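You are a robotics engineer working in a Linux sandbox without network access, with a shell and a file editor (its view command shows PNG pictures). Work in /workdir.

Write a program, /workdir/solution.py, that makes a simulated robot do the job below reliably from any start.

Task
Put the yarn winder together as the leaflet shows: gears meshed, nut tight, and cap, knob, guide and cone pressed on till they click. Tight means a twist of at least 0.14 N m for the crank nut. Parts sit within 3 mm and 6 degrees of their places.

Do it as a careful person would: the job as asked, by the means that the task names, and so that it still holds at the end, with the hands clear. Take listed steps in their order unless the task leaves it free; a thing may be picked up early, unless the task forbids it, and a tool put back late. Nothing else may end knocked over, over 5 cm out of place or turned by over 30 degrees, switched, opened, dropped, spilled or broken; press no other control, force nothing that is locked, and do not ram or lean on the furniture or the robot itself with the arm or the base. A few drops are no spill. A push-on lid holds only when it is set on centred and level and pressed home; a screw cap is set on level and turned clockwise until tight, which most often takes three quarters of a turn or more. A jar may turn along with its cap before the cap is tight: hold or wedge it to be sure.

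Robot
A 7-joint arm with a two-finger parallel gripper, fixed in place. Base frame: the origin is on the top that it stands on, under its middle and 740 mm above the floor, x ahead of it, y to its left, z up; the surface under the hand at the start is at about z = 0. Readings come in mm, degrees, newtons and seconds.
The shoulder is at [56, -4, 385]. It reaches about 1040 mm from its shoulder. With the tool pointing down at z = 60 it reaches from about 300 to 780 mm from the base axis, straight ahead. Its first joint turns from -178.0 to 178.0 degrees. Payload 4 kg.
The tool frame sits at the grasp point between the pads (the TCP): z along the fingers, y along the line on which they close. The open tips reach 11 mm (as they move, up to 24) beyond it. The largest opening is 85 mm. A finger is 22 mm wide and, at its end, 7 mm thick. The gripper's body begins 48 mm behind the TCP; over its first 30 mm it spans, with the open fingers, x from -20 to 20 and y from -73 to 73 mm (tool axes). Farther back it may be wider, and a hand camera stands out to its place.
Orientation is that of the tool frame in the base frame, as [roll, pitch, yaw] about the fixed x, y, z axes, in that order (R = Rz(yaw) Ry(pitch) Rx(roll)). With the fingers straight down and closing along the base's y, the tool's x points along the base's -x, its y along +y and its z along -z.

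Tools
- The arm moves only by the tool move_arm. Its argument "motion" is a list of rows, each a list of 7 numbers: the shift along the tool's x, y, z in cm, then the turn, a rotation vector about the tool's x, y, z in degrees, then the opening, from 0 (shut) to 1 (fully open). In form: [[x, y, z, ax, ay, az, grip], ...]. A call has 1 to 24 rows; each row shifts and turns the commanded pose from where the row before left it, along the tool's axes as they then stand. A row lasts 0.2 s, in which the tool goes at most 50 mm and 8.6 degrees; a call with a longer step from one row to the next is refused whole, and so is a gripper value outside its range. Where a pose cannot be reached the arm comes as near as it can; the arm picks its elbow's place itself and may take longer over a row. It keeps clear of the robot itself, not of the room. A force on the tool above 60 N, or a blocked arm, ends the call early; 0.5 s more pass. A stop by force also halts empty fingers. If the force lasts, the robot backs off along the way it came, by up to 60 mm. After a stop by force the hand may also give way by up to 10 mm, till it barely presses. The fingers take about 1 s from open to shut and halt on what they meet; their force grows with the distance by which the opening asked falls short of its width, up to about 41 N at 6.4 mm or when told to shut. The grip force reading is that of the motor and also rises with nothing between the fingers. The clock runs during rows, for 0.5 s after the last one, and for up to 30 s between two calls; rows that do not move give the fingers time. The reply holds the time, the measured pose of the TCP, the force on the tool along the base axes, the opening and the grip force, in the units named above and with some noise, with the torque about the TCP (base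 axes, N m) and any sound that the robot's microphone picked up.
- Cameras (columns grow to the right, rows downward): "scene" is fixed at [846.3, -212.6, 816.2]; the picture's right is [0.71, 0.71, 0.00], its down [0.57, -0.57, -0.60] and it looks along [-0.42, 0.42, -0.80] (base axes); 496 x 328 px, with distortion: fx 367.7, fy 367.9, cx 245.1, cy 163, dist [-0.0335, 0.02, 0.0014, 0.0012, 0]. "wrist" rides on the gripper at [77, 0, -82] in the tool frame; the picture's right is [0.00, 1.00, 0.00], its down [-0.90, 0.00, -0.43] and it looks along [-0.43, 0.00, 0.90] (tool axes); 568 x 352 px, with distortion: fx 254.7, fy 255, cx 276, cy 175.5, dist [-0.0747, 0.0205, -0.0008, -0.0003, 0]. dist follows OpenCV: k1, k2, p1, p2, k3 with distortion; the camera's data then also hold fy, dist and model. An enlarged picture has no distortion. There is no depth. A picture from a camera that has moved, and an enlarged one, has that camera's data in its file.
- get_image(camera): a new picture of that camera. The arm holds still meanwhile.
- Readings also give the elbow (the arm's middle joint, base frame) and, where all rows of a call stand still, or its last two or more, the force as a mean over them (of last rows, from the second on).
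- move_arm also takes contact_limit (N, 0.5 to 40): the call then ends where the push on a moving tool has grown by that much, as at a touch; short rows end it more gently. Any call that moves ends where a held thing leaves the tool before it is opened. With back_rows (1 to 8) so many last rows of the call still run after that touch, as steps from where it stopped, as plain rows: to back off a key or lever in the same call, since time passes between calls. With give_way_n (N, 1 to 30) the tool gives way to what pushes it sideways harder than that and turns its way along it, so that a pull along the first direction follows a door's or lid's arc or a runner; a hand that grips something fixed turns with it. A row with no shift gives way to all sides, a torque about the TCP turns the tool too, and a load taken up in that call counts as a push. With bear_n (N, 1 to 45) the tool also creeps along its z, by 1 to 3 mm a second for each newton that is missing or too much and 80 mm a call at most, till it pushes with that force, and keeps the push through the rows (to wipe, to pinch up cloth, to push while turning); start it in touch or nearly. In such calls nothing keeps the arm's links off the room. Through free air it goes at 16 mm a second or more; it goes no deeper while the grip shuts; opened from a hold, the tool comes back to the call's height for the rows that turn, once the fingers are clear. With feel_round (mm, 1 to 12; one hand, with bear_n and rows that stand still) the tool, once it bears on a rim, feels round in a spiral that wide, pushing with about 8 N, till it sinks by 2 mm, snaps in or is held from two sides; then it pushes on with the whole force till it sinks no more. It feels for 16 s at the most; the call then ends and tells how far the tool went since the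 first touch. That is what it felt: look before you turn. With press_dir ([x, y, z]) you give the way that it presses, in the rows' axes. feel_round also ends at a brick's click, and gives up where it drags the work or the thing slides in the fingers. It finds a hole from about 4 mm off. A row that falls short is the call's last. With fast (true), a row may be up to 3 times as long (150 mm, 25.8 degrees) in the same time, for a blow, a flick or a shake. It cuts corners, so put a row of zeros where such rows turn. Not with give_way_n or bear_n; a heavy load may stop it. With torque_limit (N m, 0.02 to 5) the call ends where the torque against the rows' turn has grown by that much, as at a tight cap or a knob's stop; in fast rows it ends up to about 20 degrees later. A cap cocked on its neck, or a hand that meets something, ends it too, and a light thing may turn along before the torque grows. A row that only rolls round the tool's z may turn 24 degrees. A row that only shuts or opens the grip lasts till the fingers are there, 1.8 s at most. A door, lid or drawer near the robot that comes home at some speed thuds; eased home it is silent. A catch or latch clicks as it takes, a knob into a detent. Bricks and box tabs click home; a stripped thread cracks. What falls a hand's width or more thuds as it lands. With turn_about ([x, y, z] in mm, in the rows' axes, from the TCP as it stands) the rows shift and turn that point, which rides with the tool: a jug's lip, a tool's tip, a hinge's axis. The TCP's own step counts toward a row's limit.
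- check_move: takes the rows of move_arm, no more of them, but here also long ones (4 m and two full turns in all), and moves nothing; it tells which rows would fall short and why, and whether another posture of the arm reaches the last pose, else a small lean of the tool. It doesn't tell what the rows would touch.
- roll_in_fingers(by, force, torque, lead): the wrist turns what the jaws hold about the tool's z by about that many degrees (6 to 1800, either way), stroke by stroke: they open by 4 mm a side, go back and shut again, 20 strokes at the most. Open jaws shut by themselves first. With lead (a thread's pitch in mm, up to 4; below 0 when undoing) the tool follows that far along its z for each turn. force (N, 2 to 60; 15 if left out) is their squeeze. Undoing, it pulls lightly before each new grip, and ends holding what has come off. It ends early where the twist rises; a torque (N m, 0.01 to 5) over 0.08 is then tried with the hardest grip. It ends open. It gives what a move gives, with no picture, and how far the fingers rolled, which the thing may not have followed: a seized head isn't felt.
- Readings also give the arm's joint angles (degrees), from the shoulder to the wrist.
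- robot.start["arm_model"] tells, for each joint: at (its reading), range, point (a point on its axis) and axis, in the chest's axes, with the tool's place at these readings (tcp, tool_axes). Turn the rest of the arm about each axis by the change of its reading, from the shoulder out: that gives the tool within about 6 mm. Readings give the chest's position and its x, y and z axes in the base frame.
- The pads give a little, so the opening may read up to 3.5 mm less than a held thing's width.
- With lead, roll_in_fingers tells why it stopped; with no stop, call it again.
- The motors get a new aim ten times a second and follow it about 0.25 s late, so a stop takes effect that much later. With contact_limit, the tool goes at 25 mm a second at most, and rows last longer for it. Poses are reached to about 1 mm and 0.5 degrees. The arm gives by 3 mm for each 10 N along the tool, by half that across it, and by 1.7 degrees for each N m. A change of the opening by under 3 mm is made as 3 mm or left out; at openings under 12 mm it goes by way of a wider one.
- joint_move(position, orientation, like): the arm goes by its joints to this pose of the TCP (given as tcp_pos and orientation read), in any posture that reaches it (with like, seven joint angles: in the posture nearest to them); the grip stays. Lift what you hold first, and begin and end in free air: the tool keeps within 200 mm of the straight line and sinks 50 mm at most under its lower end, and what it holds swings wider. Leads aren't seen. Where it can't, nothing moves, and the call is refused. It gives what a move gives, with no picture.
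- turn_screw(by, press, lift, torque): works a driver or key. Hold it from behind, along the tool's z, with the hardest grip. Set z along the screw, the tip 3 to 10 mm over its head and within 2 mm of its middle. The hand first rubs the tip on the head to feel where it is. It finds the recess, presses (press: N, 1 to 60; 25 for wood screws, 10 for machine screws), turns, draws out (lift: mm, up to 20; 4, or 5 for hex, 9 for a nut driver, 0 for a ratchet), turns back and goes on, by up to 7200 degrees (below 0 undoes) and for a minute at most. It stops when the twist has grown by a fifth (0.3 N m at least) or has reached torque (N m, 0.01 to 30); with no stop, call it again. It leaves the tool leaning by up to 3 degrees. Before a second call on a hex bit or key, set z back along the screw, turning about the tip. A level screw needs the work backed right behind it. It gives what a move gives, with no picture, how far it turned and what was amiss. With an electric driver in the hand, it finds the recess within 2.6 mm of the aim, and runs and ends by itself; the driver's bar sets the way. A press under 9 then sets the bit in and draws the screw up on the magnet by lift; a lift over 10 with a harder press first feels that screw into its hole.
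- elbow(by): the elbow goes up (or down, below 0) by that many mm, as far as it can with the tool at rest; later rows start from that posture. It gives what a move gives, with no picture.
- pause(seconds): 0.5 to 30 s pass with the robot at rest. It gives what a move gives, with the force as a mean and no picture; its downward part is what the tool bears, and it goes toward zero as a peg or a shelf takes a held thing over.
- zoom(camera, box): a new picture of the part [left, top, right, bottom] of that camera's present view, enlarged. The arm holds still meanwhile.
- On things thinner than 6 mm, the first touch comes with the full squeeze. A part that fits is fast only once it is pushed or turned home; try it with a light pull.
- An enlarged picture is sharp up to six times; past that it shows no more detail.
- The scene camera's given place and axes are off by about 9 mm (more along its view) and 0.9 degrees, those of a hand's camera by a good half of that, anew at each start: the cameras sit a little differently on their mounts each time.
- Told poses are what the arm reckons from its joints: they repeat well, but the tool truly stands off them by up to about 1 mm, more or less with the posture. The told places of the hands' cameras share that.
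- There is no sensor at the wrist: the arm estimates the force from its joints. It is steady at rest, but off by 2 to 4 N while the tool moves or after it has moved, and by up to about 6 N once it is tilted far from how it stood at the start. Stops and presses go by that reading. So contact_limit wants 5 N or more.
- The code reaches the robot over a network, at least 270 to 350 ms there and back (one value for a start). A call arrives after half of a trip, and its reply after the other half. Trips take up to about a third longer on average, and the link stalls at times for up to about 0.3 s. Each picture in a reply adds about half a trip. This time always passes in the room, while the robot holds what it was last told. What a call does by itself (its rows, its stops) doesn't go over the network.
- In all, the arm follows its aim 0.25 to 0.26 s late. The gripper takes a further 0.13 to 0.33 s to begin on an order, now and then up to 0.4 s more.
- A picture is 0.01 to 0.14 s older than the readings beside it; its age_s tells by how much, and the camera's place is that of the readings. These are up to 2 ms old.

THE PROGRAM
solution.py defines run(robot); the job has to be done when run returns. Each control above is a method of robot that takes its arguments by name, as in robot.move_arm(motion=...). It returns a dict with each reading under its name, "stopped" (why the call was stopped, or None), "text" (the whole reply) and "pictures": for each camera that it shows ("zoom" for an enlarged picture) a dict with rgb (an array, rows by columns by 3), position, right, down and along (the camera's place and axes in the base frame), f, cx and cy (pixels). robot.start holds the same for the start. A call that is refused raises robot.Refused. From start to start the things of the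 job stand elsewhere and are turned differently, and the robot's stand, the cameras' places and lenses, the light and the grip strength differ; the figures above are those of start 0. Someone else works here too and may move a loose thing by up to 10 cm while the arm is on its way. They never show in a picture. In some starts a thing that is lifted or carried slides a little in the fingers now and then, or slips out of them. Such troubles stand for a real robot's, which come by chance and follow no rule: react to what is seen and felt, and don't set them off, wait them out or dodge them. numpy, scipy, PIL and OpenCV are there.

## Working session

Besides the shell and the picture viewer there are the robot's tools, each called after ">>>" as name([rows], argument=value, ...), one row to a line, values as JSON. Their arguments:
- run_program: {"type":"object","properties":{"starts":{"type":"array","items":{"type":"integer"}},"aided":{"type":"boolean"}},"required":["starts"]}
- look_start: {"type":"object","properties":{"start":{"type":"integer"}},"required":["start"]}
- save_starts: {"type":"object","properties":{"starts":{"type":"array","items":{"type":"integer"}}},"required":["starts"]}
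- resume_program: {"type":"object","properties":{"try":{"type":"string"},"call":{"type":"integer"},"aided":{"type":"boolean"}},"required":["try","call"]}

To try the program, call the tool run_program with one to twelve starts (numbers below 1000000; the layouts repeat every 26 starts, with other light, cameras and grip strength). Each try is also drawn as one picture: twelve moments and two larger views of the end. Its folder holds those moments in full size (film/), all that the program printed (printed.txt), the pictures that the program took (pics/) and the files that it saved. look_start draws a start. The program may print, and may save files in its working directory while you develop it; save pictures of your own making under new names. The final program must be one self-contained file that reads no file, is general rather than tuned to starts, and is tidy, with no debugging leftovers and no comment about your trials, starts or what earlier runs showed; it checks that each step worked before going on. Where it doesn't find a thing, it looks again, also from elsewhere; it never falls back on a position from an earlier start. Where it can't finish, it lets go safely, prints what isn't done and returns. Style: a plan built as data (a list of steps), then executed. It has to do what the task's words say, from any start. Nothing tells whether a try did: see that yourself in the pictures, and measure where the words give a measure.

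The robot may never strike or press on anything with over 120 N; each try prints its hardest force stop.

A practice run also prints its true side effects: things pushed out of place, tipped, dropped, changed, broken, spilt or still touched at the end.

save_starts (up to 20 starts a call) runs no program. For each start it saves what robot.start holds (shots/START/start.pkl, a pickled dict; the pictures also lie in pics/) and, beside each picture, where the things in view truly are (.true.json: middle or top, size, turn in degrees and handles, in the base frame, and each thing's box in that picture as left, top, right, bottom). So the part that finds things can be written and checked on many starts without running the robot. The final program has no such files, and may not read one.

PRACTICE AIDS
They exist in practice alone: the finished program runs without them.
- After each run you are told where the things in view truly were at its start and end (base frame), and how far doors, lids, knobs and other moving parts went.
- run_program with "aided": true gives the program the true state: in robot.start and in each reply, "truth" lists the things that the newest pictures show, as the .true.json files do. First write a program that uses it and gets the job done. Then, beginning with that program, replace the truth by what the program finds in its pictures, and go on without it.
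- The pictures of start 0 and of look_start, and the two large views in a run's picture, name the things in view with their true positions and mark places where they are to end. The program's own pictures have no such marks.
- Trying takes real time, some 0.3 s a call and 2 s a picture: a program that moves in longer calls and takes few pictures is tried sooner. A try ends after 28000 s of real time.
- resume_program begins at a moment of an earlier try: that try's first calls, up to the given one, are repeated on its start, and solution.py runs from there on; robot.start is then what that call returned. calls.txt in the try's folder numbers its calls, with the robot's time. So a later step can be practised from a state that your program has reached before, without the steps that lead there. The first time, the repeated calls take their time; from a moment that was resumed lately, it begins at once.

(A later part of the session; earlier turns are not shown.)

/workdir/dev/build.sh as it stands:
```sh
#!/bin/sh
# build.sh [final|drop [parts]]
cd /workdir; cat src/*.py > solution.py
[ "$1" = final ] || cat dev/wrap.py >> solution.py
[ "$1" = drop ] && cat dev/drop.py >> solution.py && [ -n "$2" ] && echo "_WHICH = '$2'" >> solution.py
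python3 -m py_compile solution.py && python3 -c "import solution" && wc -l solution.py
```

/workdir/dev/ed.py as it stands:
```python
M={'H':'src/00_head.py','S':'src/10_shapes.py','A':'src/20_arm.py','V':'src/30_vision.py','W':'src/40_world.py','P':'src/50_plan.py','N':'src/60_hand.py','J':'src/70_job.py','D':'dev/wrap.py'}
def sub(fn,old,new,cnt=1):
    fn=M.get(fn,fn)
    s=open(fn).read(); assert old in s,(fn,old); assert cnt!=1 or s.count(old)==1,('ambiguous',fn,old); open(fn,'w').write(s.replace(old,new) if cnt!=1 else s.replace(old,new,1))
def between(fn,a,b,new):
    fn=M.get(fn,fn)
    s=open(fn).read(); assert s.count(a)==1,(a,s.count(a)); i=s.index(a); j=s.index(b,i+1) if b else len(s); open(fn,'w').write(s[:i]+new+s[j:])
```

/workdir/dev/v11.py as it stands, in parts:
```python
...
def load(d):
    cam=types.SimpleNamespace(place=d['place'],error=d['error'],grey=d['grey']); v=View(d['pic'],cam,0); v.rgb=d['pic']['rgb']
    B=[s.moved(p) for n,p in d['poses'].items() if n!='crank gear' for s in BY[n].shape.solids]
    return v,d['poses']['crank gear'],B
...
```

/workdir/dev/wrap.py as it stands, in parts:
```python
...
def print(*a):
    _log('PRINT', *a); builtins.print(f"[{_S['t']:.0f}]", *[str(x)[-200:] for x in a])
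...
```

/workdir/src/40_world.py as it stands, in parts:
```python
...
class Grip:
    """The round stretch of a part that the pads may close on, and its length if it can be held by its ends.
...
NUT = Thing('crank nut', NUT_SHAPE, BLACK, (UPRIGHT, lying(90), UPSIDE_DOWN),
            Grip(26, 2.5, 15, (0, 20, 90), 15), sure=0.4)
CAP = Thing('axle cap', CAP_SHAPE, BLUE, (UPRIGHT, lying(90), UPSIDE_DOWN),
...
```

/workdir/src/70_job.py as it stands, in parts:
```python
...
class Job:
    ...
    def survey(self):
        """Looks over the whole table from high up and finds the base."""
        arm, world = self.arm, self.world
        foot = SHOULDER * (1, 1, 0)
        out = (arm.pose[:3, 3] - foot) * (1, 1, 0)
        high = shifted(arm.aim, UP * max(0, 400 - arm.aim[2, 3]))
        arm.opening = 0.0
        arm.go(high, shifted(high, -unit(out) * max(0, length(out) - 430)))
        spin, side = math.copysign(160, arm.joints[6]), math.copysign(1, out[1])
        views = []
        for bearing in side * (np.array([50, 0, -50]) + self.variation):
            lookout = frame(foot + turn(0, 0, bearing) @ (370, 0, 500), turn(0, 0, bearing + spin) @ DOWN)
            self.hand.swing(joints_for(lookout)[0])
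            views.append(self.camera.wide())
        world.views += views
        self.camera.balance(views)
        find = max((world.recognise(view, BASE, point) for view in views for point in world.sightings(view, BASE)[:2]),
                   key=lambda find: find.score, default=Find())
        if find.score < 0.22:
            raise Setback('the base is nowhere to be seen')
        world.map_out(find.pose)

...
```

```bash
cd /workdir && python3 - <<'E'
import sys; sys.path.insert(0,'dev')
from ed import *
sub('J',"        if find.score < 0.22:\n","        if find.score < 0.38 - 0.03 * self.setbacks:\n")
E
cat dev/v10.py; cat src/50_plan.py
```

```text
# random falls on real worlds: v10.py PARTS N0 N1
exec(open('dev/v8.py').read().split("if __name__")[0])
SEATS=[st.arguments[0] for st in PLAN if st.action is Job.mount]
def settled(th,pose):
    axis=(pose@th.grip.axis)[:3,2]; tilt=angle_between(axis,UP); r=min((t for r in th.rests if not r.floor for t in r.tilts),key=lambda t:abs(t-tilt))
    if abs(r-tilt)<3 or pose[2,3]>30 and tilt<3: return pose
    return shifted(th.laid(turn(*unit(np.cross(UP,axis))*(r-tilt))@pose[:3,:3]),carry(pose,th.shape.middle)*(1,1,0))
def setup(k,ri,seed):
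    rng=np.random.default_rng(seed); J=rig(WS[KEYS[seed%len(KEYS)]]); W=J.world; seat=SEATS[k]; th=seat.part
    W.unknown[np.linalg.norm(W.ground-W.middle(BASE),axis=-1)<170]=BARE
    if th is not CONE and PLATE.moved(W.poses[BASE]).distance(carry(W.poses[CONE],CONE.shape.cloud)*(1,1,0)).min()<8: del W.poses[CONE]
    for s in SEATS[:k]: W.poses[s.part]=spun(J.home(s),-45 if s.part is CRANK_GEAR else 0); W.fixed.add(s.part)
    a,b=W.middle(th),J.home(seat)[:3,3]; room=W.room(th); rest=th.rests[ri]
    for _ in range(500):
        p=(a+(b-a)*rng.uniform()+rng.normal(0,35,3))*(1,1,0); R=th.resting(rest); pose=shifted(R[rng.integers(len(R))],p); pts=carry(pose,th.shape.cloud)
        if (room.heights[room.cells(pts)]<pts[:,2]-3).all(): break
    W.poses[th]=pose; put=J.hand.put_down
    def put2(t,*a):
        part=J.hand.load.part; put(t,*a)
        if not a: W.poses[part]=settled(part,t); J.out[-1]+=f'>{angle_between(t[:3,2],UP):.0f}'
    J.hand.put_down=put2
    return J,seat,room.space(pts).min()
def one(arg):
    t0=time.time(); J,seat,sp=setup(*arg); W=J.world; th=seat.part; head=f"{arg} {th.name} tilt{angle_between(W.poses[th][:3,2],UP):.0f} in base{carry(inverse(W.poses[BASE]),W.middle(th))[:2].round()} gap{sp:.0f}"
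    for k in range(3):
        J.setbacks=k
        try: mount(J,seat); break
        except Setback as e:
            J.out.append(f'FAIL{k}[{str(e)[:22]}]'); W.snags.append(J.hand.goal)
            if J.hand.load: W.poses[J.hand.load.part]=J.hand.load.source; J.hand.load=None
    return f"{head} {' '.join(J.out)} {time.time()-t0:.0f}s"
if __name__=='__main__':
    from multiprocessing import Pool
    A=[(int(kr[0]),int(kr[1]),s) for kr in sys.argv[1].split(',') for s in range(int(sys.argv[2]),int(sys.argv[3]))]
    with Pool(2) as p:
        for s in p.imap(one,A): print(s,flush=True)


# ------------------------------------------------------------------------------------- planning

STANDOFF = 55.0
PLAY = 9.0
SLANTS = (0, 18, 36, 45, 54, 63, 72, 90, 108, 126, 144, 162)
BERTHS = ((16, 14), (8, 6), (2, 1))
SIGHT = turn(0, -15, 0) @ UP
LOOK_AXES = np.array([pointing(yaw, tilt) @ turn(0, 0, roll) @ DOWN for tilt in (0, 15, 30, 45, 60)
                      for yaw in range(0, 360, 30 if tilt else 360) for roll in range(0, 360, 20)])


@functools.cache
def hand_clouds(gap):
    """Points on the fingertips, and points on the rest of the hand, in the tool's frame."""
    solids = fingers(gap) + WRIST
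    clouds = [np.vstack([solid.surface(step) for solid in some]) for some, step in ((solids[:4], 4), (solids[4:], 10))]
    return [cloud[np.min([solid.distance(cloud) for solid in solids], 0) > -1] for cloud in clouds]


@dataclass
class Holds:
    """Ways to hold a part at one width: the tool's poses in the part's frame, and their costs."""
    width: float
    poses: np.ndarray
    costs: np.ndarray


@functools.cache
def side_holds(part, slants):
    """The holds across the part's round stretch, with the hand slanting from its axis within these bounds."""
    grip, found = part.grip, []
    tip = fingertip(grip.width)
    axis = np.outer(np.arange(grip.low, grip.high, 0.5), UP)
    for slant, depth, rise in itertools.product(SLANTS, (-3, 0, 2, 4, 8, 13), (0, 4, 10, 26, 46)):
        axes = turn(0, slant, 0) @ DOWN
        height = grip.low + rise - depth * axes[2, 2] + 11 * abs(axes[2, 0])
        pose = frame(UP * height, axes) @ frame(UP * (depth - tip))
        across, _, along = carry(inverse(pose), axis).T
        held = (np.abs(across) < 10) & (along < tip - 1) & (along > tip - 36)
        if held.sum() >= 12 and slants[0] <= slant <= slants[1] and (slant or not depth):
            cost = 0.3 * rise + max(0, 20 - held.sum() / 2) + 3 * max(0, 0.25 * grip.width - (tip - along[held]).mean())
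            for flip, price in ((180, 0), (0, 25)) if slant else ((0, 0),):
                found += [(spun(grip.axis, angle) @ spun(pose, flip), cost + price) for angle in range(0, 360, 15)]
    return Holds(grip.width, np.reshape([pose for pose, _ in found], (-1, 4, 4)), np.array([cost for _, cost in found]))


@functools.cache
def end_holds(part):
    """The holds with a pad on each end of the part."""
    span = part.grip.ends
    depth = 5 - fingertip(span)
    found = [(frame(UP * span / 2, turn(0, 0, angle) @ turn(side, 0, 0)) @ frame((aside, 0, depth)), abs(aside))
             for angle in range(0, 360, 10) for side in (-90, 90) for aside in (-7, -4, 0, 4, 7)]
    return Holds(span, *map(np.array, zip(*found)))


def strain(poses):
    """How awkward it is for the arm to work at each pose; infinite where it cannot."""
    tilts = np.degrees(np.arccos(np.clip(-poses[:, 2, 2], -1, 1)))
    costs = np.where(tilts < 80, (tilts / 16) ** 2 + 30 * np.abs(poses[:, 2, 1]), np.inf)
    if (tilts < 80).any():
        poses = poses[tilts < 80]
        stages = poses, poses @ frame(-UP * STANDOFF), frame(UP * 60) @ poses
        spare = np.min([leeway(joints_for(stage)) for stage in stages], 0)
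        costs[tilts < 80] += np.where(spare < 0, np.inf, np.maximum(15 - spare, 0))
    return costs


def effort(poses, joints):
    """The cost of the time that the arm takes from these joint angles to each pose."""
    return 0.05 * np.abs(joints_for(poses) - joints).max(1)


def crowding(poses, opening, room):
    """How close the open hand comes to other things at each pose; infinite where it may touch."""
    tips, body = hand_clouds(opening)
    costs = np.maximum(room.cramp(poses), room.cramp(poses @ frame(-UP * STANDOFF)), dtype=float)
    for snag in room.snags:
        is_near = np.linalg.norm((poses - snag)[:, :3, 3], axis=1) < 80
        costs += 20 * is_near * (np.linalg.norm((poses - snag)[:, :3, :3], axis=(1, 2)) < 0.6)
    for cloud, back, aside, above, price in ((tips, 0, 2, 1.3, np.inf), (body, 0, 8, 5, np.inf),
                                             (body, STANDOFF, 8, 5, np.inf), (tips, 0, 4, 1.3, 25),
                                             (tips, 0, 8, 1.3, 8), (body, 0, 16, 12, 10)):
        left = np.isfinite(costs)
        costs[left] += np.where(room.clears(poses[left] @ frame(-UP * back), cloud, aside, above), 0, price)
    return costs


def fouling(part, holds, opening):
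    """Infinite for each hold in which the open hand would meet the part itself."""
    costs = np.zeros(len(holds))
    for cloud, margin in zip(hand_clouds(opening), (1.2, 6)):
        points = carry_each(holds, cloud[cloud[:, 2] > -170])
        for solid in part.shape.solids:
            costs[solid.distance(points).min(1) < margin] = np.inf
    return costs


def cheapest(costs, further, count=1):
    """The `count` least of the finite sums of `costs` and `further(indices)`, as indices and sums.

    `further` is slow and never below zero, so it is reckoned only as far as it can matter.
    """
    order = np.argsort(costs)[:np.isfinite(costs).sum()]
    sums = np.full(len(costs), np.inf)
    for start in range(0, len(order), 100):
        batch = order[start:start + 100]
        if (sums <= costs[batch[0]]).sum() >= count:
            break
        sums[batch] = costs[batch] + further(batch)
    best = np.argsort(sums)[:min(count, np.isfinite(sums).sum())]
    return best, sums[best]


@dataclass
class Transfer:
    """A hold on a part, at some width, and the poses to take the part from and to."""
    part: Thing
    width: float
    hold: np.ndarray
    source: np.ndarray
    target: np.ndarray
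    cost: float


def picks(part, pose, holds, room, joints, count):
    """The best of the holds for taking the part where it is."""
    poses, opening = pose @ holds.poses, holds.width + PLAY

    def further(some):
        costs = crowding(poses[some], opening, room)
        costs[np.isfinite(costs)] += fouling(part, holds.poses[some[np.isfinite(costs)]], opening)
        return costs

    best, costs = cheapest(holds.costs + strain(poses) + effort(poses, joints), further, count)
    return Holds(holds.width, holds.poses[best], costs)


def transfer(part, pose, holds, targets, wishes, room):
    """The best pair of a hold and a target for the part at `pose`, or None."""
    if not len(holds.poses):
        return None
    poses = (targets @ holds.poses[:, None]).reshape(-1, 4, 4)
    starts = np.repeat(joints_for(pose @ holds.poses), len(targets), 0)

    def further(some):
        return effort(poses[some], starts[some]) + crowding(poses[some], holds.width + PLAY, room)

    best, costs = cheapest((holds.costs[:, None] + wishes).ravel() + strain(poses), further)
    if not len(best):
        return None
    hold, target = divmod(best[0], len(targets))
    return Transfer(part, holds.width, holds.poses[hold], pose, targets[target], costs[0])


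def parking(part, near, room):
    """Poses in which the part can be left on free table and taken up again easily, and their costs."""
    spots = grid(16, SHOULDER[:2] - (300, 700), (1000, 1400)).reshape(-1, 3)
    spare, headroom = room.space(spots) - part.shape.radius, room.space(spots, 200)
    reach = np.linalg.norm(spots - SHOULDER * (1, 1, 0), axis=1)
    costs = (0.03 * np.linalg.norm(spots - near, axis=1) + 0.4 * np.maximum(80 - spare, 0)
             + 0.12 * np.maximum(290 - headroom, 0) + 0.3 * np.maximum(np.abs(reach - 490) - 80, 0))
    costs[spare < 25] = np.inf
    targets, wishes = [], []
    for _ in range(4):
        spot, cost = spots[costs.argmin()], costs.min()
        costs[np.linalg.norm(spots - spot, axis=1) < 150] = np.inf
        for tilt in part.grip.tilts:
            for away, roll in itertools.product(range(-150, 181, 30) if tilt else (0,), range(0, 360, 15)):
                axes = pointing(heading(SHOULDER - spot) + away, tilt) @ turn(0, 0, roll) @ part.grip.axis[:3, :3].T
                targets.append(shifted(part.laid(axes), spot))
                wishes.append(cost + 0.8 * angle_between(axes[:, 2], UP) + (0.3 * abs(abs(away) - 75) if tilt else 0))
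    return np.array(targets), np.array(wishes)


def layings(part, pose, room, joints):
    """Transfers that lay the part elsewhere on the table: the best first, and each unlike those before."""
    targets, wishes = parking(part, carry(pose, part.shape.middle), room)
    kinds = [side_holds(part, (0, 72)), side_holds(part, (73, 180))] + ([end_holds(part)] if part.grip.ends else [])
    choices = [picks(part, pose, holds, room, joints, 60) for holds in kinds]
    last = pose
    while True:
        is_near = np.linalg.norm((targets - last)[:, :3, 3], axis=1) < 50
        wishes[is_near & (targets[:, :3, 2] @ last[:3, 2] > 0.8)] = np.inf
        plans = [plan for holds in choices if (plan := transfer(part, pose, holds, targets, wishes, room))]
        if not plans:
            return
        plan = min(plans, key=lambda plan: plan.cost)
        last = plan.target
        yield plan


def viewpoint(point, distance, wish, camera, joints, room, blockers):
    """The best pose from which to look at the point; `wish` prices the ways back to the camera and the joints."""
    axes = np.tile(LOOK_AXES, (3, 1, 1))
    stretch = np.repeat([1.0, 1.25, 1.6], len(LOOK_AXES))
    eyes = point - axes @ SIGHT * distance * stretch[:, None]
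    poses = np.tile(frame(), (len(axes), 1, 1))
    poses[:, :3, :3], poses[:, :3, 3] = axes, eyes - axes @ camera.place[:3, 3]
    costs = strain(poses) + effort(poses, joints) + 40 * (stretch - 1) + wish(-axes @ SIGHT, joints_for(poses))
    cloud = np.vstack(hand_clouds(45))

    def further(some):
        hidden = np.any([solid.hides(eyes[some], point + UP * 4) for solid in blockers], 0)
        return 60 * hidden + room.cramp(poses[some]) + np.where(room.clears(poses[some], cloud, 24, 24), 0, np.inf)

    best, _ = cheapest(costs, further)
    if not len(best):
        raise Setback('there is no place to look from')
    return poses[best[0]]


def sweep(start, end, step=1.5):
    """Joint angles from `start` to `end`, at most `step` apart."""
    return np.linspace(start, end, 2 + int(np.abs(end - start).max() / step))


def way_out(pose, cloud, room):
    """The lowest pose straight above this one at which the hand is clear, and the berth that it has there."""
    poses = np.array([shifted(pose, UP * rise) for rise in range(0, 105, 5)])
    poses = poses[leeway(joints_for(poses)) > -3]
    for aside, above in BERTHS:
        clear = room.clears(poses, cloud, aside + 6, above + 3)
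        if clear.any():
            return poses[clear.argmax()], (aside, above)
    return [pose, *poses][-1], (0, -TALL)


def stepping_stones(joints, cloud, room):
    """Clear postures about this one: higher up, farther in or out, and more upright."""
    pose = poses_at(joints)[0]
    out = unit((pose[:3, 3] - SHOULDER) * (1, 1, 0))
    righting = unit(np.cross(pose[:3, 2], -UP)) * angle_between(pose[:3, 2], -UP)
    poses = np.array([frame(pose[:3, 3] + UP * rise + out * reach, turn(*righting * share) @ pose[:3, :3])
                      for rise in (20, 45, 80, 130, 200, 280) for reach in (-300, -150, -60, 0, 60, 150)
                      for share in ((0, 0.5, 1) if length(righting) > 8 else (1,))])
    stones = joints_for(poses[(poses[:, :3, 3] - SHOULDER) @ out > 200])
    stones[:, 6] = np.clip(joints[6] + wrapped(stones[:, 6] - joints[6]), *JOINT_RANGES[6] * 0.98)
    return stones[(leeway(stones) > 0) & room.clears(poses_at(stones), cloud, *BERTHS[0])]


def route(ends, berths, trail, cloud, room):
    """The postures to pass on a low, quick and clear way between two; near each end its own berth will do.

    The way may also lead back through the postures of the `trail`.
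    """
    nodes = np.vstack([ends, *trail, *(stepping_stones(end, cloud, room) for end in ends)])
    places = poses_at(nodes)[:, :3, 3]
    costs = 25 + np.abs(nodes[:, None] - nodes).max(-1) + 0.25 * np.abs(places[:, None, 2] - places[:, 2])
    costs += room.cramp(poses_at(nodes))

    def are_clear(poses):
        clear = room.clears(poses, cloud, *BERTHS[0])
        for place, berth in zip(places, berths):
            near = ~clear & (np.linalg.norm(poses[:, :3, 3] - place, axis=1) < 70)
            clear[near] = room.clears(poses[near], cloud, *berth)
        return clear.all() and poses[:, 2, 2].max() < -0.1

    @functools.cache
    def is_clear(a, b):
        poses = poses_at(sweep(nodes[a], nodes[b]))
        return are_clear(poses[::8]) and are_clear(poses)

    for _ in range(1500):
        onward = csgraph.dijkstra(costs, indices=1, return_predecessors=True)[1]
        if onward[0] < 0:
            break
        path = [0]
        while path[-1] != 1:
            path.append(onward[path[-1]])
        blocked = [leg for leg in zip(path, path[1:]) if not is_clear(*leg)]
        if not blocked:
            return nodes[path[1:]]
        for a, b in blocked:
            costs[[a, b]] += 2
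            costs[a, b] = costs[b, a] = np.inf
    raise Setback('there is no clear way for the hand')
```

```bash
cd /workdir && export OMP_NUM_THREADS=1 && timeout 550 python3 dev/v10.py 32,31,42 0 5 2>&1 | cut -c1-230
```

```text
(3, 2, 0) crank nut tilt180 in base[37. 66.] gap6 cone:R151(20,17)>126 FAIL0[there is no way to tak] FAIL1[there is no way to tak] FAIL2[there is no way to tak] 25s
(3, 2, 1) crank nut tilt180 in base[302. -53.] gap14 guid:R148(45,45)>90 FAIL0[there is no way to tak] FAIL1[there is no way to tak] FAIL2[there is no way to tak] 31s
(3, 2, 2) crank nut tilt180 in base[39. 83.] gap14 FAIL0[there is no way to tak] knob:R59(36,54)>0 FAIL1[there is no way to tak] FAIL2[there is no way to tak] 31s
(3, 2, 3) crank nut tilt180 in base[-46. 121.] gap50 FAIL0[there is no way to tak] FAIL1[there is no way to tak] FAIL2[there is no way to tak] 27s
(3, 2, 4) crank nut tilt180 in base[ 9. 74.] gap6 knob:R98(0,0E)>90 FAIL0[there is no way to tak] FAIL1[there is no way to tak] FAIL2[there is no way to tak] 25s
(3, 1, 0) crank nut tilt90 in base[37. 66.] gap6 nut:R130(40,25)>90 nut:58(45,45) 6s
(3, 1, 1) crank nut tilt90 in base[378. -29.] gap69 FAIL0[there is no way to tak] guid:R146(45,45)>90 nut:R124(36,34)>20 FAIL1[there is no way to tak] nut:12(0,0) 17s
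(3, 1, 2) crank nut tilt90 in base[39. 83.] gap17 nut:R88(27,44)>20 nut:12(0,0) 3s
(3, 1, 3) crank nut tilt90 in base[-46. 121.] gap48 nut:R70(18,52)>20 nut:12(0,0) 3s
(3, 1, 4) crank nut tilt90 in base[22. 80.] gap14 nut:R95(10,10)>90 nut:50(45,45) 4s
(4, 2, 0) axle cap tilt180 in base[ 93. -54.] gap0 knob:R72(53,36)>0 FAIL0[there is no way to tak] cone:R148(20,17)>126 FAIL1[there is no way to tak] cone:R128(17,17)>126 cone:R129(17,17)>126 cone:R129(17,17)>126 cone:R132(17,17)>
(4, 2, 1) axle cap tilt180 in base[-11. -66.] gap16 cap:R173(18,52)>110 cap:R81(18,55)>20 cap:22(0,0) 11s
(4, 2, 2) axle cap tilt180 in base[-15. -73.] gap24 cap:R138(18,52)>110 cap:R61(18,52)>20 cap:14(0,0) 18s
(4, 2, 3) axle cap tilt180 in base[ 30. 111.] gap46 cap:R145(18,52)>110 cap:R64(18,52)>20 cap:14(0,0) 12s
(4, 2, 4) axle cap tilt180 in base[-6. 51.] gap4 cap:R197(18,52)>110 cap:R73(18,53)>20 cap:21(0,0) 9s
```

```bash
cd /workdir && python3 - <<'E'
import sys; sys.path.insert(0,'dev')
from ed import *
sub('W',"Grip(26, 2.5, 15, (0, 20, 90), 15)","Grip(26, 2.5, 15, (0, 20, 90, 106), 15)")
E
export OMP_NUM_THREADS=1 && timeout 550 python3 dev/v10.py 32 0 10 2>&1 | cut -c1-230; cat dev/drop.py
```

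```text
(3, 2, 0) crank nut tilt180 in base[37. 66.] gap6 cone:R151(20,17)>126 nut:R190(18,56)>106 nut:R101(10,5)>90 nut:50(45,45) 16s
(3, 2, 1) crank nut tilt180 in base[302. -53.] gap14 nut:R203(18,56)>106 nut:R72(18,55)>20 nut:13(0,0) 8s
(3, 2, 2) crank nut tilt180 in base[39. 83.] gap14 nut:R153(18,56)>106 nut:49(45,45) 9s
(3, 2, 3) crank nut tilt180 in base[-46. 121.] gap50 nut:R150(18,56)>106 nut:R58(18,52)>20 nut:12(0,0) 12s
(3, 2, 4) crank nut tilt180 in base[ 9. 74.] gap6 nut:R140(18,56)>106 nut:48(45,45) 9s
(3, 2, 5) crank nut tilt180 in base[281. -32.] gap80 nut:R180(18,56)>106 nut:100(45,45) 9s
(3, 2, 6) crank nut tilt180 in base[ 179. -131.] gap53 nut:R151(18,56)>106 nut:R70(18,53)>20 nut:13(0,0) 14s
(3, 2, 7) crank nut tilt180 in base[   1. -112.] gap2 nut:R149(18,56)>106 nut:R55(18,52)>20 nut:14(0,0) 13s
(3, 2, 8) crank nut tilt180 in base[ 147. -118.] gap39 nut:R138(18,56)>106 nut:R52(36,54)>0 nut:12(0,0) 13s
(3, 2, 9) crank nut tilt180 in base[31. 54.] gap2 nut:R195(18,56)>106 nut:R76(36,54)>0 nut:14(0,0) 6s


# ---- dev: let each part go once above the base
_old_hover = Hand.hover
_DROPPED = set()
def _hover(self, target, height):
    part = self.load.part
    rng = np.random.default_rng([int(abs(v) * 10) for v in _S['start']['tcp_pos']] + [int(self.camera.lens[0, 0] * 100), len(part.name), len(_DROPPED)])
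    if target[2, 3] > 15 and target[2, 2] > 0.99 and part not in _DROPPED and any(w in part.name for w in _WHICH.split()):
        _DROPPED.add(part)
        room = self.world.room(); cloud = np.vstack([*hand_clouds(45), carry(inverse(self.load.hold), part.shape.cloud)])
        for k in range(300):
            spot = carry(self.world.poses[BASE], (rng.uniform(-135, 115), rng.uniform(-38, 38), 0))
            pose = frame((*spot[:2], target[2, 3] + height + 8 + k / 5), target[:3, :3]) @ self.load.hold
            if length(spot[:2] - target[:2, 3]) > 25 and room.clears(pose[None], cloud, 16, 14)[0] and np.isfinite(strain(pose[None])[0]): break
        self.travel(pose)
        _log('DROP', part.name, carry(inverse(self.world.poses[BASE]), self.load_pose[:3, 3]))
        self.arm.jaws(self.load.width + 30); self.arm.jaws(0)
        self.check_way(False)
    _old_hover(self, target, height)
Hand.hover = _hover
_LIMIT = 3000
_WHICH = 'gear nut cap knob guide cone'
```

```bash
cd /workdir && dev/build.sh drop nut && cat dev/chk.py
```

```text
2091 solution.py
import sys,glob,pickle,re,numpy as np
for f in sorted(glob.glob(f'runs/{sys.argv[1]}_*/log.pkl')):
    D=pickle.load(open(f,'rb')); C=[c for c in D['calls'] if not isinstance(c[2],str)]
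    heard=[(round(c[2].get('time_s',0)),l[6:].strip()) for c in C for l in c[2]['text'].split('\n') if l.startswith('heard')]
    odd=[l for c in C for l in c[2]['text'].split('\n') if re.search('hardest|trunk|crack|out of reach',l)]
    tw=[c[2]['torque'][2] for c in C if c[0]=='roll_in_fingers']; twt=[l for c in C if c[0]=='roll_in_fingers' for l in c[2]['text'].split('\n') if 'twist' in l]
    F=max(np.linalg.norm(c[2]['force']) for c in C if 'force' in c[2])
    print(f.split('/')[1],heard,'rolls',len(tw),len(twt),'Fmax',round(F),'refused',len(D['calls'])-len(C),'feel',sum('feel_round' in c[1] for c in C),odd[:3])
```

>>> run_program(starts=[188,189,190,191,192,206], aided=true)

```text
start 188: the program ran to its end; ended at 937 s after 372 calls; force stops 0; side effects: none; picture: runs/035_start188/film.png
truly, at the start (base frame, mm): small gear middle [428.0, 166.0, 27.0], turned -86.0 degrees; idler gear middle [246.0, 201.0, 12.0], turned 87.0 degrees; crank gear middle [394.0, 64.0, 13.0], turned 96.0 degrees; crank nut middle [650.0, 155.0, 8.0], turned -24.0 degrees; axle cap middle [716.0, 162.0, 8.0], turned -21.0 degrees; crank knob middle [507.0, 84.0, 9.0], turned -130.0 degrees; yarn guide middle [765.0, 263.0, 69.0], turned -17.0 degrees; winding cone middle [875.0, 145.0, 33.0], turned 175.0 degrees; leaflet middle [525.0, 476.0, 133.0], turned 6.0 degrees
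truly, at the end (base frame, mm): small gear middle [430.0, 245.0, 45.0], turned -68.0 degrees; idler gear middle [475.0, 245.0, 30.0], turned 37.0 degrees; crank gear middle [543.0, 245.0, 31.0], turned -41.0 degrees; crank nut middle [543.0, 245.0, 50.0], turned 43.0 degrees; axle cap middle [475.0, 245.0, 51.0], turned -17.0 degrees; crank knob middle [564.0, 227.0, 48.0], turned -60.0 degrees; yarn guide middle [355.0, 245.0, 82.0], turned 0.0 degrees; winding cone middle [430.0, 249.0, 114.0], turned -86.0 degrees; leaflet middle [525.0, 476.0, 133.0], turned 6.0 degrees; peg block middle [717.0, 278.0, 17.0], turned -17.0 degrees
[104] put on the small gear: the small gear is not where it was seen
[252] put on the nut: the crank nut slipped out of the fingers
END 936

start 189: the program ran to its end; ended at 866 s after 337 calls; force stops 0; side effects: none; picture: runs/035_start189/film.png
truly, at the start (base frame, mm): small gear middle [550.0, -21.0, 27.0], turned -9.0 degrees; idler gear middle [806.0, 168.0, 12.0], turned -15.0 degrees; crank gear middle [560.0, 200.0, 13.0], turned 122.0 degrees; crank nut middle [391.0, 143.0, 8.0], turned -28.0 degrees; axle cap middle [354.0, 73.0, 8.0], turned 117.0 degrees; crank knob middle [484.0, -105.0, 9.0], turned 96.0 degrees; yarn guide middle [223.0, -236.0, 69.0], turned -174.0 degrees; winding cone middle [342.0, -194.0, 43.0], turned 100.0 degrees; brass nut middle [690.0, 406.0, 8.0], turned 45.0 degrees
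truly, at the end (base frame, mm): small gear middle [470.0, 53.0, 45.0], turned -2.0 degrees; idler gear middle [438.0, 21.0, 30.0], turned -61.0 degrees; crank gear middle [390.0, -27.0, 31.0], turned 178.0 degrees; crank nut middle [390.0, -27.0, 50.0], turned -50.0 degrees; axle cap middle [438.0, 21.0, 51.0], turned 119.0 degrees; crank knob middle [362.0, -26.0, 48.0], turned -142.0 degrees; yarn guide middle [523.0, 106.0, 82.0], turned -17.0 degrees; winding cone middle [467.0, 50.0, 114.0], turned 44.0 degrees; leaflet middle [628.0, -156.0, 133.0], turned -136.0 degrees; peg block middle [273.0, -230.0, 17.0], turned -174.0 degrees
[293] put on the nut: the crank nut slipped out of the fingers
END 866

start 190: the program ran to its end; ended at 951 s after 395 calls; force stops 0; side effects: none; picture: runs/035_start190/film.png
truly, at the start (base frame, mm): small gear middle [50.0, 366.0, 27.0], turned 60.0 degrees; idler gear middle [323.0, 391.0, 12.0], turned -165.0 degrees; crank gear middle [341.0, 180.0, 13.0], turned -115.0 degrees; crank nut middle [630.0, 189.0, 8.0], turned -4.0 degrees; axle cap middle [461.0, 199.0, 8.0], turned 122.0 degrees; crank knob middle [797.0, 136.0, 9.0], turned 87.0 degrees; yarn guide middle [711.0, 326.0, 69.0], turned -18.0 degrees; winding cone middle [509.0, 307.0, 40.0], turned -55.0 degrees; leaflet middle [347.0, 557.0, 133.0], turned 3.0 degrees; peg block middle [663.0, 341.0, 17.0], turned -18.0 degrees
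truly, at the end (base frame, mm): small gear middle [330.0, 295.0, 45.0], turned -7.0 degrees; idler gear middle [375.0, 295.0, 30.0], turned -164.0 degrees; crank gear middle [443.0, 295.0, 31.0], turned -39.0 degrees; crank nut middle [443.0, 295.0, 50.0], turned 118.0 degrees; axle cap middle [376.0, 295.0, 51.0], turned 152.0 degrees; crank knob middle [465.0, 277.0, 48.0], turned -29.0 degrees; yarn guide middle [255.0, 294.0, 82.0], turned 140.0 degrees; winding cone middle [332.0, 299.0, 114.0], turned -120.0 degrees; leaflet middle [347.0, 557.0, 133.0], turned 3.0 degrees; peg block middle [663.0, 341.0, 17.0], turned -18.0 degrees
[164] put on the small gear: the small gear is not where it was seen
[291] mesh the crank gear: the crank gear slipped out of the fingers
[366] put on the nut: the crank nut slipped out of the fingers
[808] press in the guide: the yarn guide slipped out of the fingers
END 951

start 191: the program ran to its end; ended at 976 s after 364 calls; force stops 0; side effects: none; picture: runs/035_start191/film.png
truly, at the start (base frame, mm): small gear middle [486.0, 392.0, 27.0], turned 96.0 degrees; idler gear middle [266.0, 420.0, 12.0], turned -121.0 degrees; crank gear middle [387.0, 46.0, 13.0], turned -154.0 degrees; crank nut middle [568.0, 431.0, 8.0], turned 87.0 degrees; axle cap middle [725.0, 269.0, 8.0], turned -106.0 degrees; crank knob middle [689.0, 390.0, 9.0], turned -38.0 degrees; yarn guide middle [887.0, 357.0, 69.0], turned -3.0 degrees; winding cone middle [662.0, 202.0, 38.0], turned -55.0 degrees
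truly, at the end (base frame, mm): small gear middle [530.0, 295.0, 45.0], turned 108.0 degrees; idler gear middle [576.0, 294.0, 30.0], turned -129.0 degrees; crank gear middle [643.0, 295.0, 31.0], turned -39.0 degrees; crank nut middle [643.0, 295.0, 50.0], turned 68.0 degrees; axle cap middle [576.0, 295.0, 51.0], turned -91.0 degrees; crank knob middle [665.0, 277.0, 48.0], turned -111.0 degrees; yarn guide middle [455.0, 295.0, 82.0], turned 2.0 degrees; winding cone middle [529.0, 300.0, 115.0], turned -85.0 degrees; leaflet middle [570.0, 573.0, 133.0], turned 0.0 degrees; peg block middle [837.0, 360.0, 17.0], turned -3.0 degrees
[331] put on the nut: the crank nut slipped out of the fingers
END 976

start 192: the program ran to its end; ended at 533 s after 297 calls; force stops 0; side effects: winder nut on the floor; picture: runs/035_start192/film.png
truly, at the start (base frame, mm): small gear middle [341.0, 127.0, 27.0], turned 86.0 degrees; idler gear middle [211.0, 330.0, 12.0], turned 127.0 degrees; crank gear middle [431.0, 142.0, 13.0], turned 20.0 degrees; crank nut middle [615.0, 128.0, 8.0], turned -161.0 degrees; axle cap middle [402.0, 412.0, 8.0], turned -130.0 degrees; crank knob middle [732.0, 111.0, 9.0], turned -58.0 degrees; yarn guide middle [716.0, 374.0, 69.0], turned -6.0 degrees; winding cone middle [609.0, 199.0, 38.0], turned 97.0 degrees
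truly, at the end (base frame, mm): small gear middle [380.0, 295.0, 45.0], turned 100.0 degrees; idler gear middle [425.0, 295.0, 30.0], turned 126.0 degrees; crank gear middle [494.0, 295.0, 31.0], turned -45.0 degrees; crank knob middle [732.0, 111.0, 9.0], turned -58.0 degrees; yarn guide middle [716.0, 374.0, 69.0], turned -6.0 degrees; winding cone middle [609.0, 199.0, 38.0], turned 97.0 degrees
[232] put on the nut: the crank nut slipped out of the fingers
[460] put on the nut: the crank nut is nowhere to be seen
[533]  330 or _S['t'] > _LIMIT: raise RuntimeError('dev time limit')
                                                                       ^^^^^^^^^^^^^^^^^^^^^^^^^^^^^^^^^^^^
RuntimeError: dev time limit

END 533

start 206: the program ran to its end; ended at 915 s after 351 calls; force stops 0; side effects: none; picture: runs/035_start206/film.png
truly, at the start (base frame, mm): small gear middle [451.0, -127.0, 27.0], turned 161.0 degrees; idler gear middle [252.0, -106.0, 12.0], turned -122.0 degrees; crank gear middle [146.0, -229.0, 13.0], turned 27.0 degrees; crank nut middle [375.0, -646.0, 8.0], turned -25.0 degrees; axle cap middle [219.0, -349.0, 8.0], turned 170.0 degrees; crank knob middle [317.0, -818.0, 9.0], turned 143.0 degrees; yarn guide middle [221.0, -634.0, 69.0], turned -121.0 degrees; winding cone middle [244.0, -452.0, 34.0], turned 69.0 degrees; peg block middle [246.0, -591.0, 17.0], turned -121.0 degrees
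truly, at the end (base frame, mm): small gear middle [295.0, -330.0, 45.0], turned 120.0 degrees; idler gear middle [295.0, -375.0, 30.0], turned -169.0 degrees; crank gear middle [295.0, -443.0, 31.0], turned -129.0 degrees; crank nut middle [295.0, -443.0, 50.0], turned -81.0 degrees; axle cap middle [295.0, -375.0, 51.0], turned 173.0 degrees; crank knob middle [278.0, -465.0, 48.0], turned -147.0 degrees; yarn guide middle [296.0, -255.0, 82.0], turned -92.0 degrees; winding cone middle [295.0, -334.0, 114.0], turned 94.0 degrees; leaflet middle [555.0, -503.0, 133.0], turned -85.0 degrees; peg block middle [246.0, -591.0, 17.0], turned -121.0 degrees
[390] put on the nut: the crank nut slipped out of the fingers
END 915
```

```bash
cd /workdir && python3 dev/chk.py 035; for s in 188 189 190 191 206 192; do echo "== $s"; awk '/===== put on the nut/,/===== press on the cap/' runs/035_start$s/log.txt | grep -E "DROP|recognise crank nut|TAKE|SEEN|PRINT" | cut -c1-190 | head -16; done
```

```text
035_start188 [(662, 'snap'), (792, 'snap'), (851, 'snap'), (920, 'snap')] rolls 4 2 Fmax 23 refused 1 feel 0 []
035_start189 [(580, 'snap'), (677, 'snap'), (731, 'snap'), (844, 'snap')] rolls 4 2 Fmax 23 refused 0 feel 0 []
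035_start190 [(648, 'snap'), (757, 'snap'), (872, 'snap'), (934, 'snap')] rolls 4 2 Fmax 23 refused 11 feel 3 []
035_start191 [(705, 'snap'), (814, 'snap'), (886, 'snap'), (953, 'snap')] rolls 4 2 Fmax 20 refused 0 feel 3 []
035_start192 [(232, 'thud, thud')] rolls 0 0 Fmax 5 refused 8 feel 0 []
035_start206 [(685, 'snap'), (752, 'snap'), (825, 'snap'), (898, 'snap')] rolls 4 2 Fmax 24 refused 1 feel 1 []
== 188
[ 232.5 #132] recognise crank nut [650.4 155.8   7.5] s=0.68 sup=38 at [650.4 155.7   7.6] tilt 0.7 err [ 0.4  0.7 -0.4] ttilt 0
[ 232.5 #133] TAKE crank nut cost 11 width 26 tilts 1 0 to [543.8 245.4  48.7] hold [ 0.   0.  26.4]
[ 248.6 #142] DROP crank nut [104.1  -9.4  71.2]
[ 252.3 #144] PRINT put on the nut: the crank nut slipped out of the fingers
[ 258.6 #148] recognise crank nut [637.6 202.3   7.5] s=0.56 sup=39 at [633.9 200.7   7.6] tilt 180.0 err [ 0.9  0.7 -0.4] ttilt 180
[ 267.0 #151] recognise crank nut [633.9 200.7   7.6] s=0.54 sup=36 at [633.9 200.3   7.6] tilt 179.4 err [ 0.9  0.3 -0.4] ttilt 180
[ 267.0 #152] TAKE crank nut cost 155 width 26 tilts 17 56 to [609.2 110.3  16.6] hold [ -3.7   6.4 -12.8]
[ 331.0 #175] recognise crank nut [616.3 108.2  15. ] s=0.70 sup=50 at [613.9 109.6  12.9] tilt 89.8 err [ 0.9  0.6 -0.1] ttilt 90
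[ 331.0 #176] TAKE crank nut cost 72 width 26 tilts 18 53 to [616.8 110.4   4.4] hold [-15.1   0.   20.3]
[ 383.2 #195] recognise crank nut [616.7 108.    9.7] s=0.68 sup=38 at [617.  114.4   7.5] tilt 0.0 err [ 0.   1.4 -0.5] ttilt 0
[ 383.2 #196] TAKE crank nut cost 11 width 26 tilts 0 0 to [543.8 245.4  48.7] hold [ 0.   0.  26.4]
[ 410.9 #212] SEEN crank nut 0.6 [543.0, 245.0, 56.0]
[ 630.3 #225] SEEN crank nut 0.3 [543.0, 245.0, 50.0]
== 189
[ 271.3 #140] recognise crank nut [390.1 144.1   7.5] s=0.63 sup=34 at [391.1 143.9   7.5] tilt 0.0 err [ 0.1  0.9 -0.5] ttilt 0
[ 271.3 #141] TAKE crank nut cost 13 width 26 tilts 0 0 to [390.9 -26.9  48.7] hold [ 0.   0.  26.4]
[ 289.1 #150] DROP crank nut [-100.2  -29.8   70.7]
[ 292.8 #152] PRINT put on the nut: the crank nut slipped out of the fingers
[ 300.8 #157] recognise crank nut [479.8 108.4   7.5] s=0.65 sup=36 at [488.7 111.5  23.5] tilt 0.0 err [ 0.7  0.5 -0.5] ttilt 0
[ 308.1 #160] recognise crank nut [488.7 111.5  23.5] s=0.72 sup=41 at [488.  111.5  23.6] tilt 0.0 err [ 0.   0.5 -0.4] ttilt 0
[ 308.1 #161] TAKE crank nut cost 32 width 26 tilts 0 0 to [390.9 -26.9  48.7] hold [ 0.   0.  26.4]
[ 339.6 #178] SEEN crank nut 0.4 [390.0, -27.0, 56.0]
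[ 551.4 #190] SEEN crank nut 1.0 [390.0, -27.0, 50.0]
== 190
[ 344.2 #187] recognise crank nut [629.8 190.3   7.5] s=0.71 sup=41 at [630.  189.8   7.6] tilt 0.5 err [-0.   0.8 -0.4] ttilt 0
[ 344.2 #188] TAKE crank nut cost 12 width 26 tilts 1 0 to [442.8 295.7  48.7] hold [ 0.   0.  26.4]
[ 361.8 #198] DROP crank nut [  0.7 -11.8  70.8]
[ 365.7 #200] PRINT put on the nut: the crank nut slipped out of the fingers
[ 373.5 #204] recognise crank nut [487.9 122.3   7.5] s=0.58 sup=30 at [486.8 120.1   7.5] tilt 0.0 err [ 0.8  2.1 -0.5] ttilt 0
[ 379.9 #207] recognise crank nut [486.8 120.1   7.5] s=0.64 sup=32 at [485.5 118.7   7.6] tilt 0.2 err [-0.5  0.7 -0.4] ttilt 0
[ 379.9 #208] TAKE crank nut cost 22 width 26 tilts 0 0 to [442.8 295.7  48.7] hold [ 0.   0.  26.4]
[ 407.8 #224] SEEN crank nut -0.6 [443.0, 295.0, 56.0]
[ 619.9 #236] SEEN crank nut -0.7 [443.0, 295.0, 50.0]
== 191
[ 307.6 #155] recognise crank nut [569.3 430.9   7.5] s=0.69 sup=39 at [569.4 431.3   7.5] tilt 0.5 err [ 1.4  0.3 -0.5] ttilt 0
[ 307.6 #156] TAKE crank nut cost 19 width 26 tilts 18 18 to [644.2 295.4  48.7] hold [ 2.4 -2.4 28.6]
[ 327.3 #166] DROP crank nut [-102.6   17.5   70.4]
[ 330.8 #168] PRINT put on the nut: the crank nut slipped out of the fingers
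[ 337.8 #172] recognise crank nut [530.1 427.8   7.5] s=0.55 sup=27 at [528.  425.8   7.5] tilt 0.0 err [-1.   0.8 -0.5] ttilt 180
[ 348.0 #175] recognise crank nut [528.  425.8   7.5] s=0.65 sup=49 at [529.1 425.2   7.5] tilt 180.0 err [ 0.1  0.2 -0.5] ttilt 180
[ 348.0 #176] TAKE crank nut cost 163 width 26 tilts 18 56 to [349.2 295.   16.6] hold [ -4.7  -1.3 -12.8]
[ 414.9 #196] recognise crank nut [344.5 299.9  14.5] s=0.59 sup=38 at [348.  298.6  12.9] tilt 89.9 err [ 1.   0.6 -0.1] ttilt 90
[ 414.9 #197] TAKE crank nut cost 82 width 26 tilts 45 45 to [644.2 295.4  48.7] hold [-14.    0.   27.1]
[ 451.0 #214] SEEN crank nut 0.7 [643.0, 295.0, 56.0]
[ 670.3 #228] SEEN crank nut 0.7 [643.0, 295.0, 50.0]
== 206
[ 365.4 #179] recognise crank nut [ 375.8 -645.5    7.5] s=0.69 sup=39 at [ 374.9 -646.1    7.6] tilt 0.6 err [-0.1 -0.1 -0.4] ttilt 0
[ 365.4 #180] TAKE crank nut cost 19 width 26 tilts 1 0 to [ 295.6 -442.5   48.7] hold [ 0.   0.  26.4]
[ 386.6 #191] DROP crank nut [27.2 -2.3 71.1]
[ 390.0 #193] PRINT put on the nut: the crank nut slipped out of the fingers
[ 395.2 #197] recognise crank nut [ 144.9 -443.8    7.5] s=0.10 sup=2 at [ 134.8 -440.8   13. ] tilt 90.1 err [-159.2  -38.8  -23. ] ttilt 0
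[ 395.2 #198] recognise crank nut [  83.1 -469.8    7.5] s=0.19 sup=-3 at [  89.6 -465.8   13. ] tilt 90.1 err [-204.4  -63.8  -23. ] ttilt 0
[ 405.8 #202] recognise crank nut [ 274.9 -495.8    7.5] s=0.27 sup=4 at [ 276.4 -487.8   13. ] tilt 89.7 err [-17.6 -85.8 -23. ] ttilt 0
[ 405.8 #203] recognise crank nut [ 313.9 -385.3    7.5] s=0.59 sup=31 at [ 293.4 -401.2   35.6] tilt 0.0 err [-0.6  0.8 -0.4] ttilt 0
[ 415.6 #206] recognise crank nut [ 293.4 -401.2   35.6] s=0.63 sup=34 at [ 293.6 -401.5   35.7] tilt 0.5 err [-0.4  0.5 -0.3] ttilt 0
[ 415.6 #207] TAKE crank nut cost 13 width 26 tilts 0 0 to [ 295.6 -442.5   48.7] hold [ 0.   0.  26.4]
[ 443.3 #223] SEEN crank nut -0.7 [295.0, -443.0, 56.0]
[ 655.3 #235] SEEN crank nut -0.6 [295.0, -443.0, 50.0]
== 192
[ 205.9 #115] recognise crank nut [615.1 127.6   7.4] s=0.67 sup=37 at [614.4 127.    7.5] tilt 0.4 err [-0.6 -1.  -0.5] ttilt 0
[ 205.9 #116] TAKE crank nut cost 21 width 26 tilts 0 0 to [493.5 294.5  48.7] hold [ 0.   0.  26.4]
[ 227.7 #128] DROP crank nut [-116.1  -10.7   72.1]
[ 231.9 #130] PRINT put on the nut: the crank nut slipped out of the fingers
[ 238.2 #134] recognise crank nut [304.5 306.5   7.5] none
[ 245.2 #138] recognise crank nut [314.3 335.8   7.5] s=0.19 sup=-3 at [304.2 329.9  13. ] tilt 89.8 err [207.2 903.9 740. ] ttilt 90
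[ 245.2 #139] recognise crank nut [580.8 192.8   7.5] none
[ 254.2 #143] recognise crank nut [476.8 335.8   7.5] none
[ 254.2 #144] recognise crank nut [509.3 339.    7.5] s=0.31 sup=5 at [487.4 332.9  13. ] tilt 90.2 err [390.4 906.9 740. ] ttilt 90
[ 271.2 #149] recognise crank nut [749.8 394.3   7.5] none
[ 271.2 #150] recognise crank nut [545.  300.    7.5] none
[ 281.2 #154] recognise crank nut [645.8 205.8   7.5] none
[ 281.2 #155] recognise crank nut [743.3 358.5   7.5] none
[ 298.8 #164] recognise crank nut [363.  335.8   7.5] none
[ 298.8 #165] recognise crank nut [  2.3 407.3   7.5] s=0.33 sup=11 at [ -1.  407.7  13. ] tilt 89.6 err [-98.  981.7 740. ] ttilt 90
[ 308.0 #169] recognise crank nut [-69.2 313.    7.5] s=0.23 sup=1 at [-77.9 307.4  13. ] tilt 90.3 err [-174.9  881.4  740. ] ttilt 90
```

```bash
cd /workdir; ls start0/pics out | head -80
```

```text
out:
G.pkl
G2.pkl
G3.pkl
a.png
a319.png
a323.png
b.png
bases.pkl
cache_start52.pkl
cache_start53.pkl
cache_start54.pkl
cache_start55.pkl
cache_start56.pkl
cache_start57.pkl
cache_start58.pkl
cache_start59.pkl
cache_start60.pkl
cache_start61.pkl
cache_start62.pkl
cache_start63.pkl
cache_start65.pkl
cache_start66.pkl
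cache_start67.pkl
cache_start68.pkl
cache_start69.pkl
cache_start70.pkl
cache_start71.pkl
cache_start73.pkl
cache_start74.pkl
cache_start75.pkl
cache_start76.pkl
cache_start77.pkl
cachel_start52.pkl
cachel_start53.pkl
cachel_start54.pkl
cachel_start55.pkl
cachel_start56.pkl
cachel_start57.pkl
cachel_start58.pkl
cachel_start59.pkl
cachel_start60.pkl
cachel_start61.pkl
cachel_start62.pkl
cachel_start63.pkl
cachel_start65.pkl
cachel_start66.pkl
cachel_start67.pkl
cachel_start68.pkl
cachel_start69.pkl
cachel_start70.pkl
cachel_start71.pkl
cachel_start73.pkl
cachel_start74.pkl
cachel_start75.pkl
cachel_start76.pkl
cachel_start77.pkl
cachew_start52.pkl
cachew_start53.pkl
cachew_start54.pkl
cachew_start55.pkl
cachew_start56.pkl
cachew_start57.pkl
cachew_start58.pkl
cachew_start59.pkl
cachew_start60.pkl
cachew_start61.pkl
cachew_start62.pkl
cachew_start63.pkl
cachew_start65.pkl
cachew_start66.pkl
cachew_start67.pkl
cachew_start68.pkl
cachew_start69.pkl
cachew_start70.pkl
cachew_start71.pkl
cachew_start73.pkl
cachew_start74.pkl
cachew_start75.pkl
cachew_start76.pkl
```

```bash
cd /workdir && cat > dev/g1.py <<'E'
import sys,glob,pickle,math,numpy as np
for t in sys.argv[1:]:
  for f in sorted(glob.glob(f'runs/{t}_*/log.pkl')):
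    D=pickle.load(open(f,'rb')); C=D['ckpt'][-1]
    if 'cone' not in C['title']: continue
    b,g=C['poses']['base'],C['poses']['yarn guide']; h=lambda p: math.degrees(math.atan2(p[1,0],p[0,0]))
    tr=D['truth'].get('yarn guide',{})
    L=[l for l in open(f.replace('.pkl','.txt')) if 'TAKE yarn' in l]
    print(f.split('/')[1],'spin',round((h(g)-h(b)+180)%360-180),'base',round(h(b)),b[:2,3].round(),[l.split('guide')[1].split(' to')[0] for l in L])
E
python3 dev/g1.py 033 035 031
```

```text
033_start164 spin 0 base 0 [376. 295.] [' cost 5 width 16 tilts 54 54']
033_start165 spin 0 base 0 [575. 295.] [' cost -7 width 16 tilts 55 54']
033_start166 spin 0 base 0 [426. 295.] [' cost 8 width 16 tilts 54 54']
033_start168 spin 0 base 0 [575. 246.] [' cost -8 width 16 tilts 55 54']
033_start169 spin 0 base -45 [ 545. -127.] [' cost -5 width 16 tilts 54 54']
033_start170 spin -180 base 0 [426. 294.] [' cost 44 width 16 tilts 55 54']
033_start172 spin 0 base 0 [475. 295.] [' cost -11 width 16 tilts 54 54']
033_start173 spin 0 base -45 [474. -57.] [' cost 30 width 16 tilts 54 54']
033_start175 spin -45 base 0 [525. 244.] [' cost 33 width 16 tilts 54 54']
033_start176 spin 0 base 0 [525. 245.] [' cost 24 width 16 tilts 53 54']
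033_start178 spin 0 base 0 [476. 294.] [' cost -13 width 16 tilts 53 54']
035_start188 spin 0 base 0 [476. 245.] [' cost 6 width 16 tilts 55 54']
035_start189 spin 120 base -134 [438.  22.] [' cost 64 width 16 tilts 54 54']
035_start190 spin -150 base 0 [375. 295.] [' cost 4 width 16 tilts 56 54', ' cost 53 width 16 tilts 26 63']
035_start191 spin 0 base 0 [576. 295.] [' cost -10 width 16 tilts 55 54']
035_start206 spin 0 base -90 [ 295. -375.] [' cost 19 width 16 tilts 54 54']
031_start137 spin 120 base -135 [438.  21.] [' cost 64 width 16 tilts 54 54']
031_start138 spin 0 base 0 [376. 294.] [' cost 3 width 16 tilts 55 54']
031_start141 spin 0 base 0 [425. 295.] [' cost -7 width 16 tilts 55 54']
031_start142 spin 0 base 0 [575. 244.] [' cost -5 width 16 tilts 55 54']
031_start151 spin 0 base -135 [438.  21.] [' cost 23 width 16 tilts 54 54']
031_start152 spin 0 base 0 [475. 295.] [' cost -10 width 16 tilts 55 54']
031_start153 spin 2 base -45 [475. -57.] [' cost -4 width 16 tilts 55 54']
031_start154 spin 0 base -90 [ 295. -375.] [' cost 19 width 16 tilts 53 54']
031_start159 spin -45 base 0 [475. 295.] [' cost 31 width 16 tilts 54 54']
031_start160 spin 0 base 0 [576. 295.] [' cost -16 width 16 tilts 54 54']
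031_start163 spin 0 base -135 [438.  20.] [' cost 25 width 16 tilts 55 54']
```

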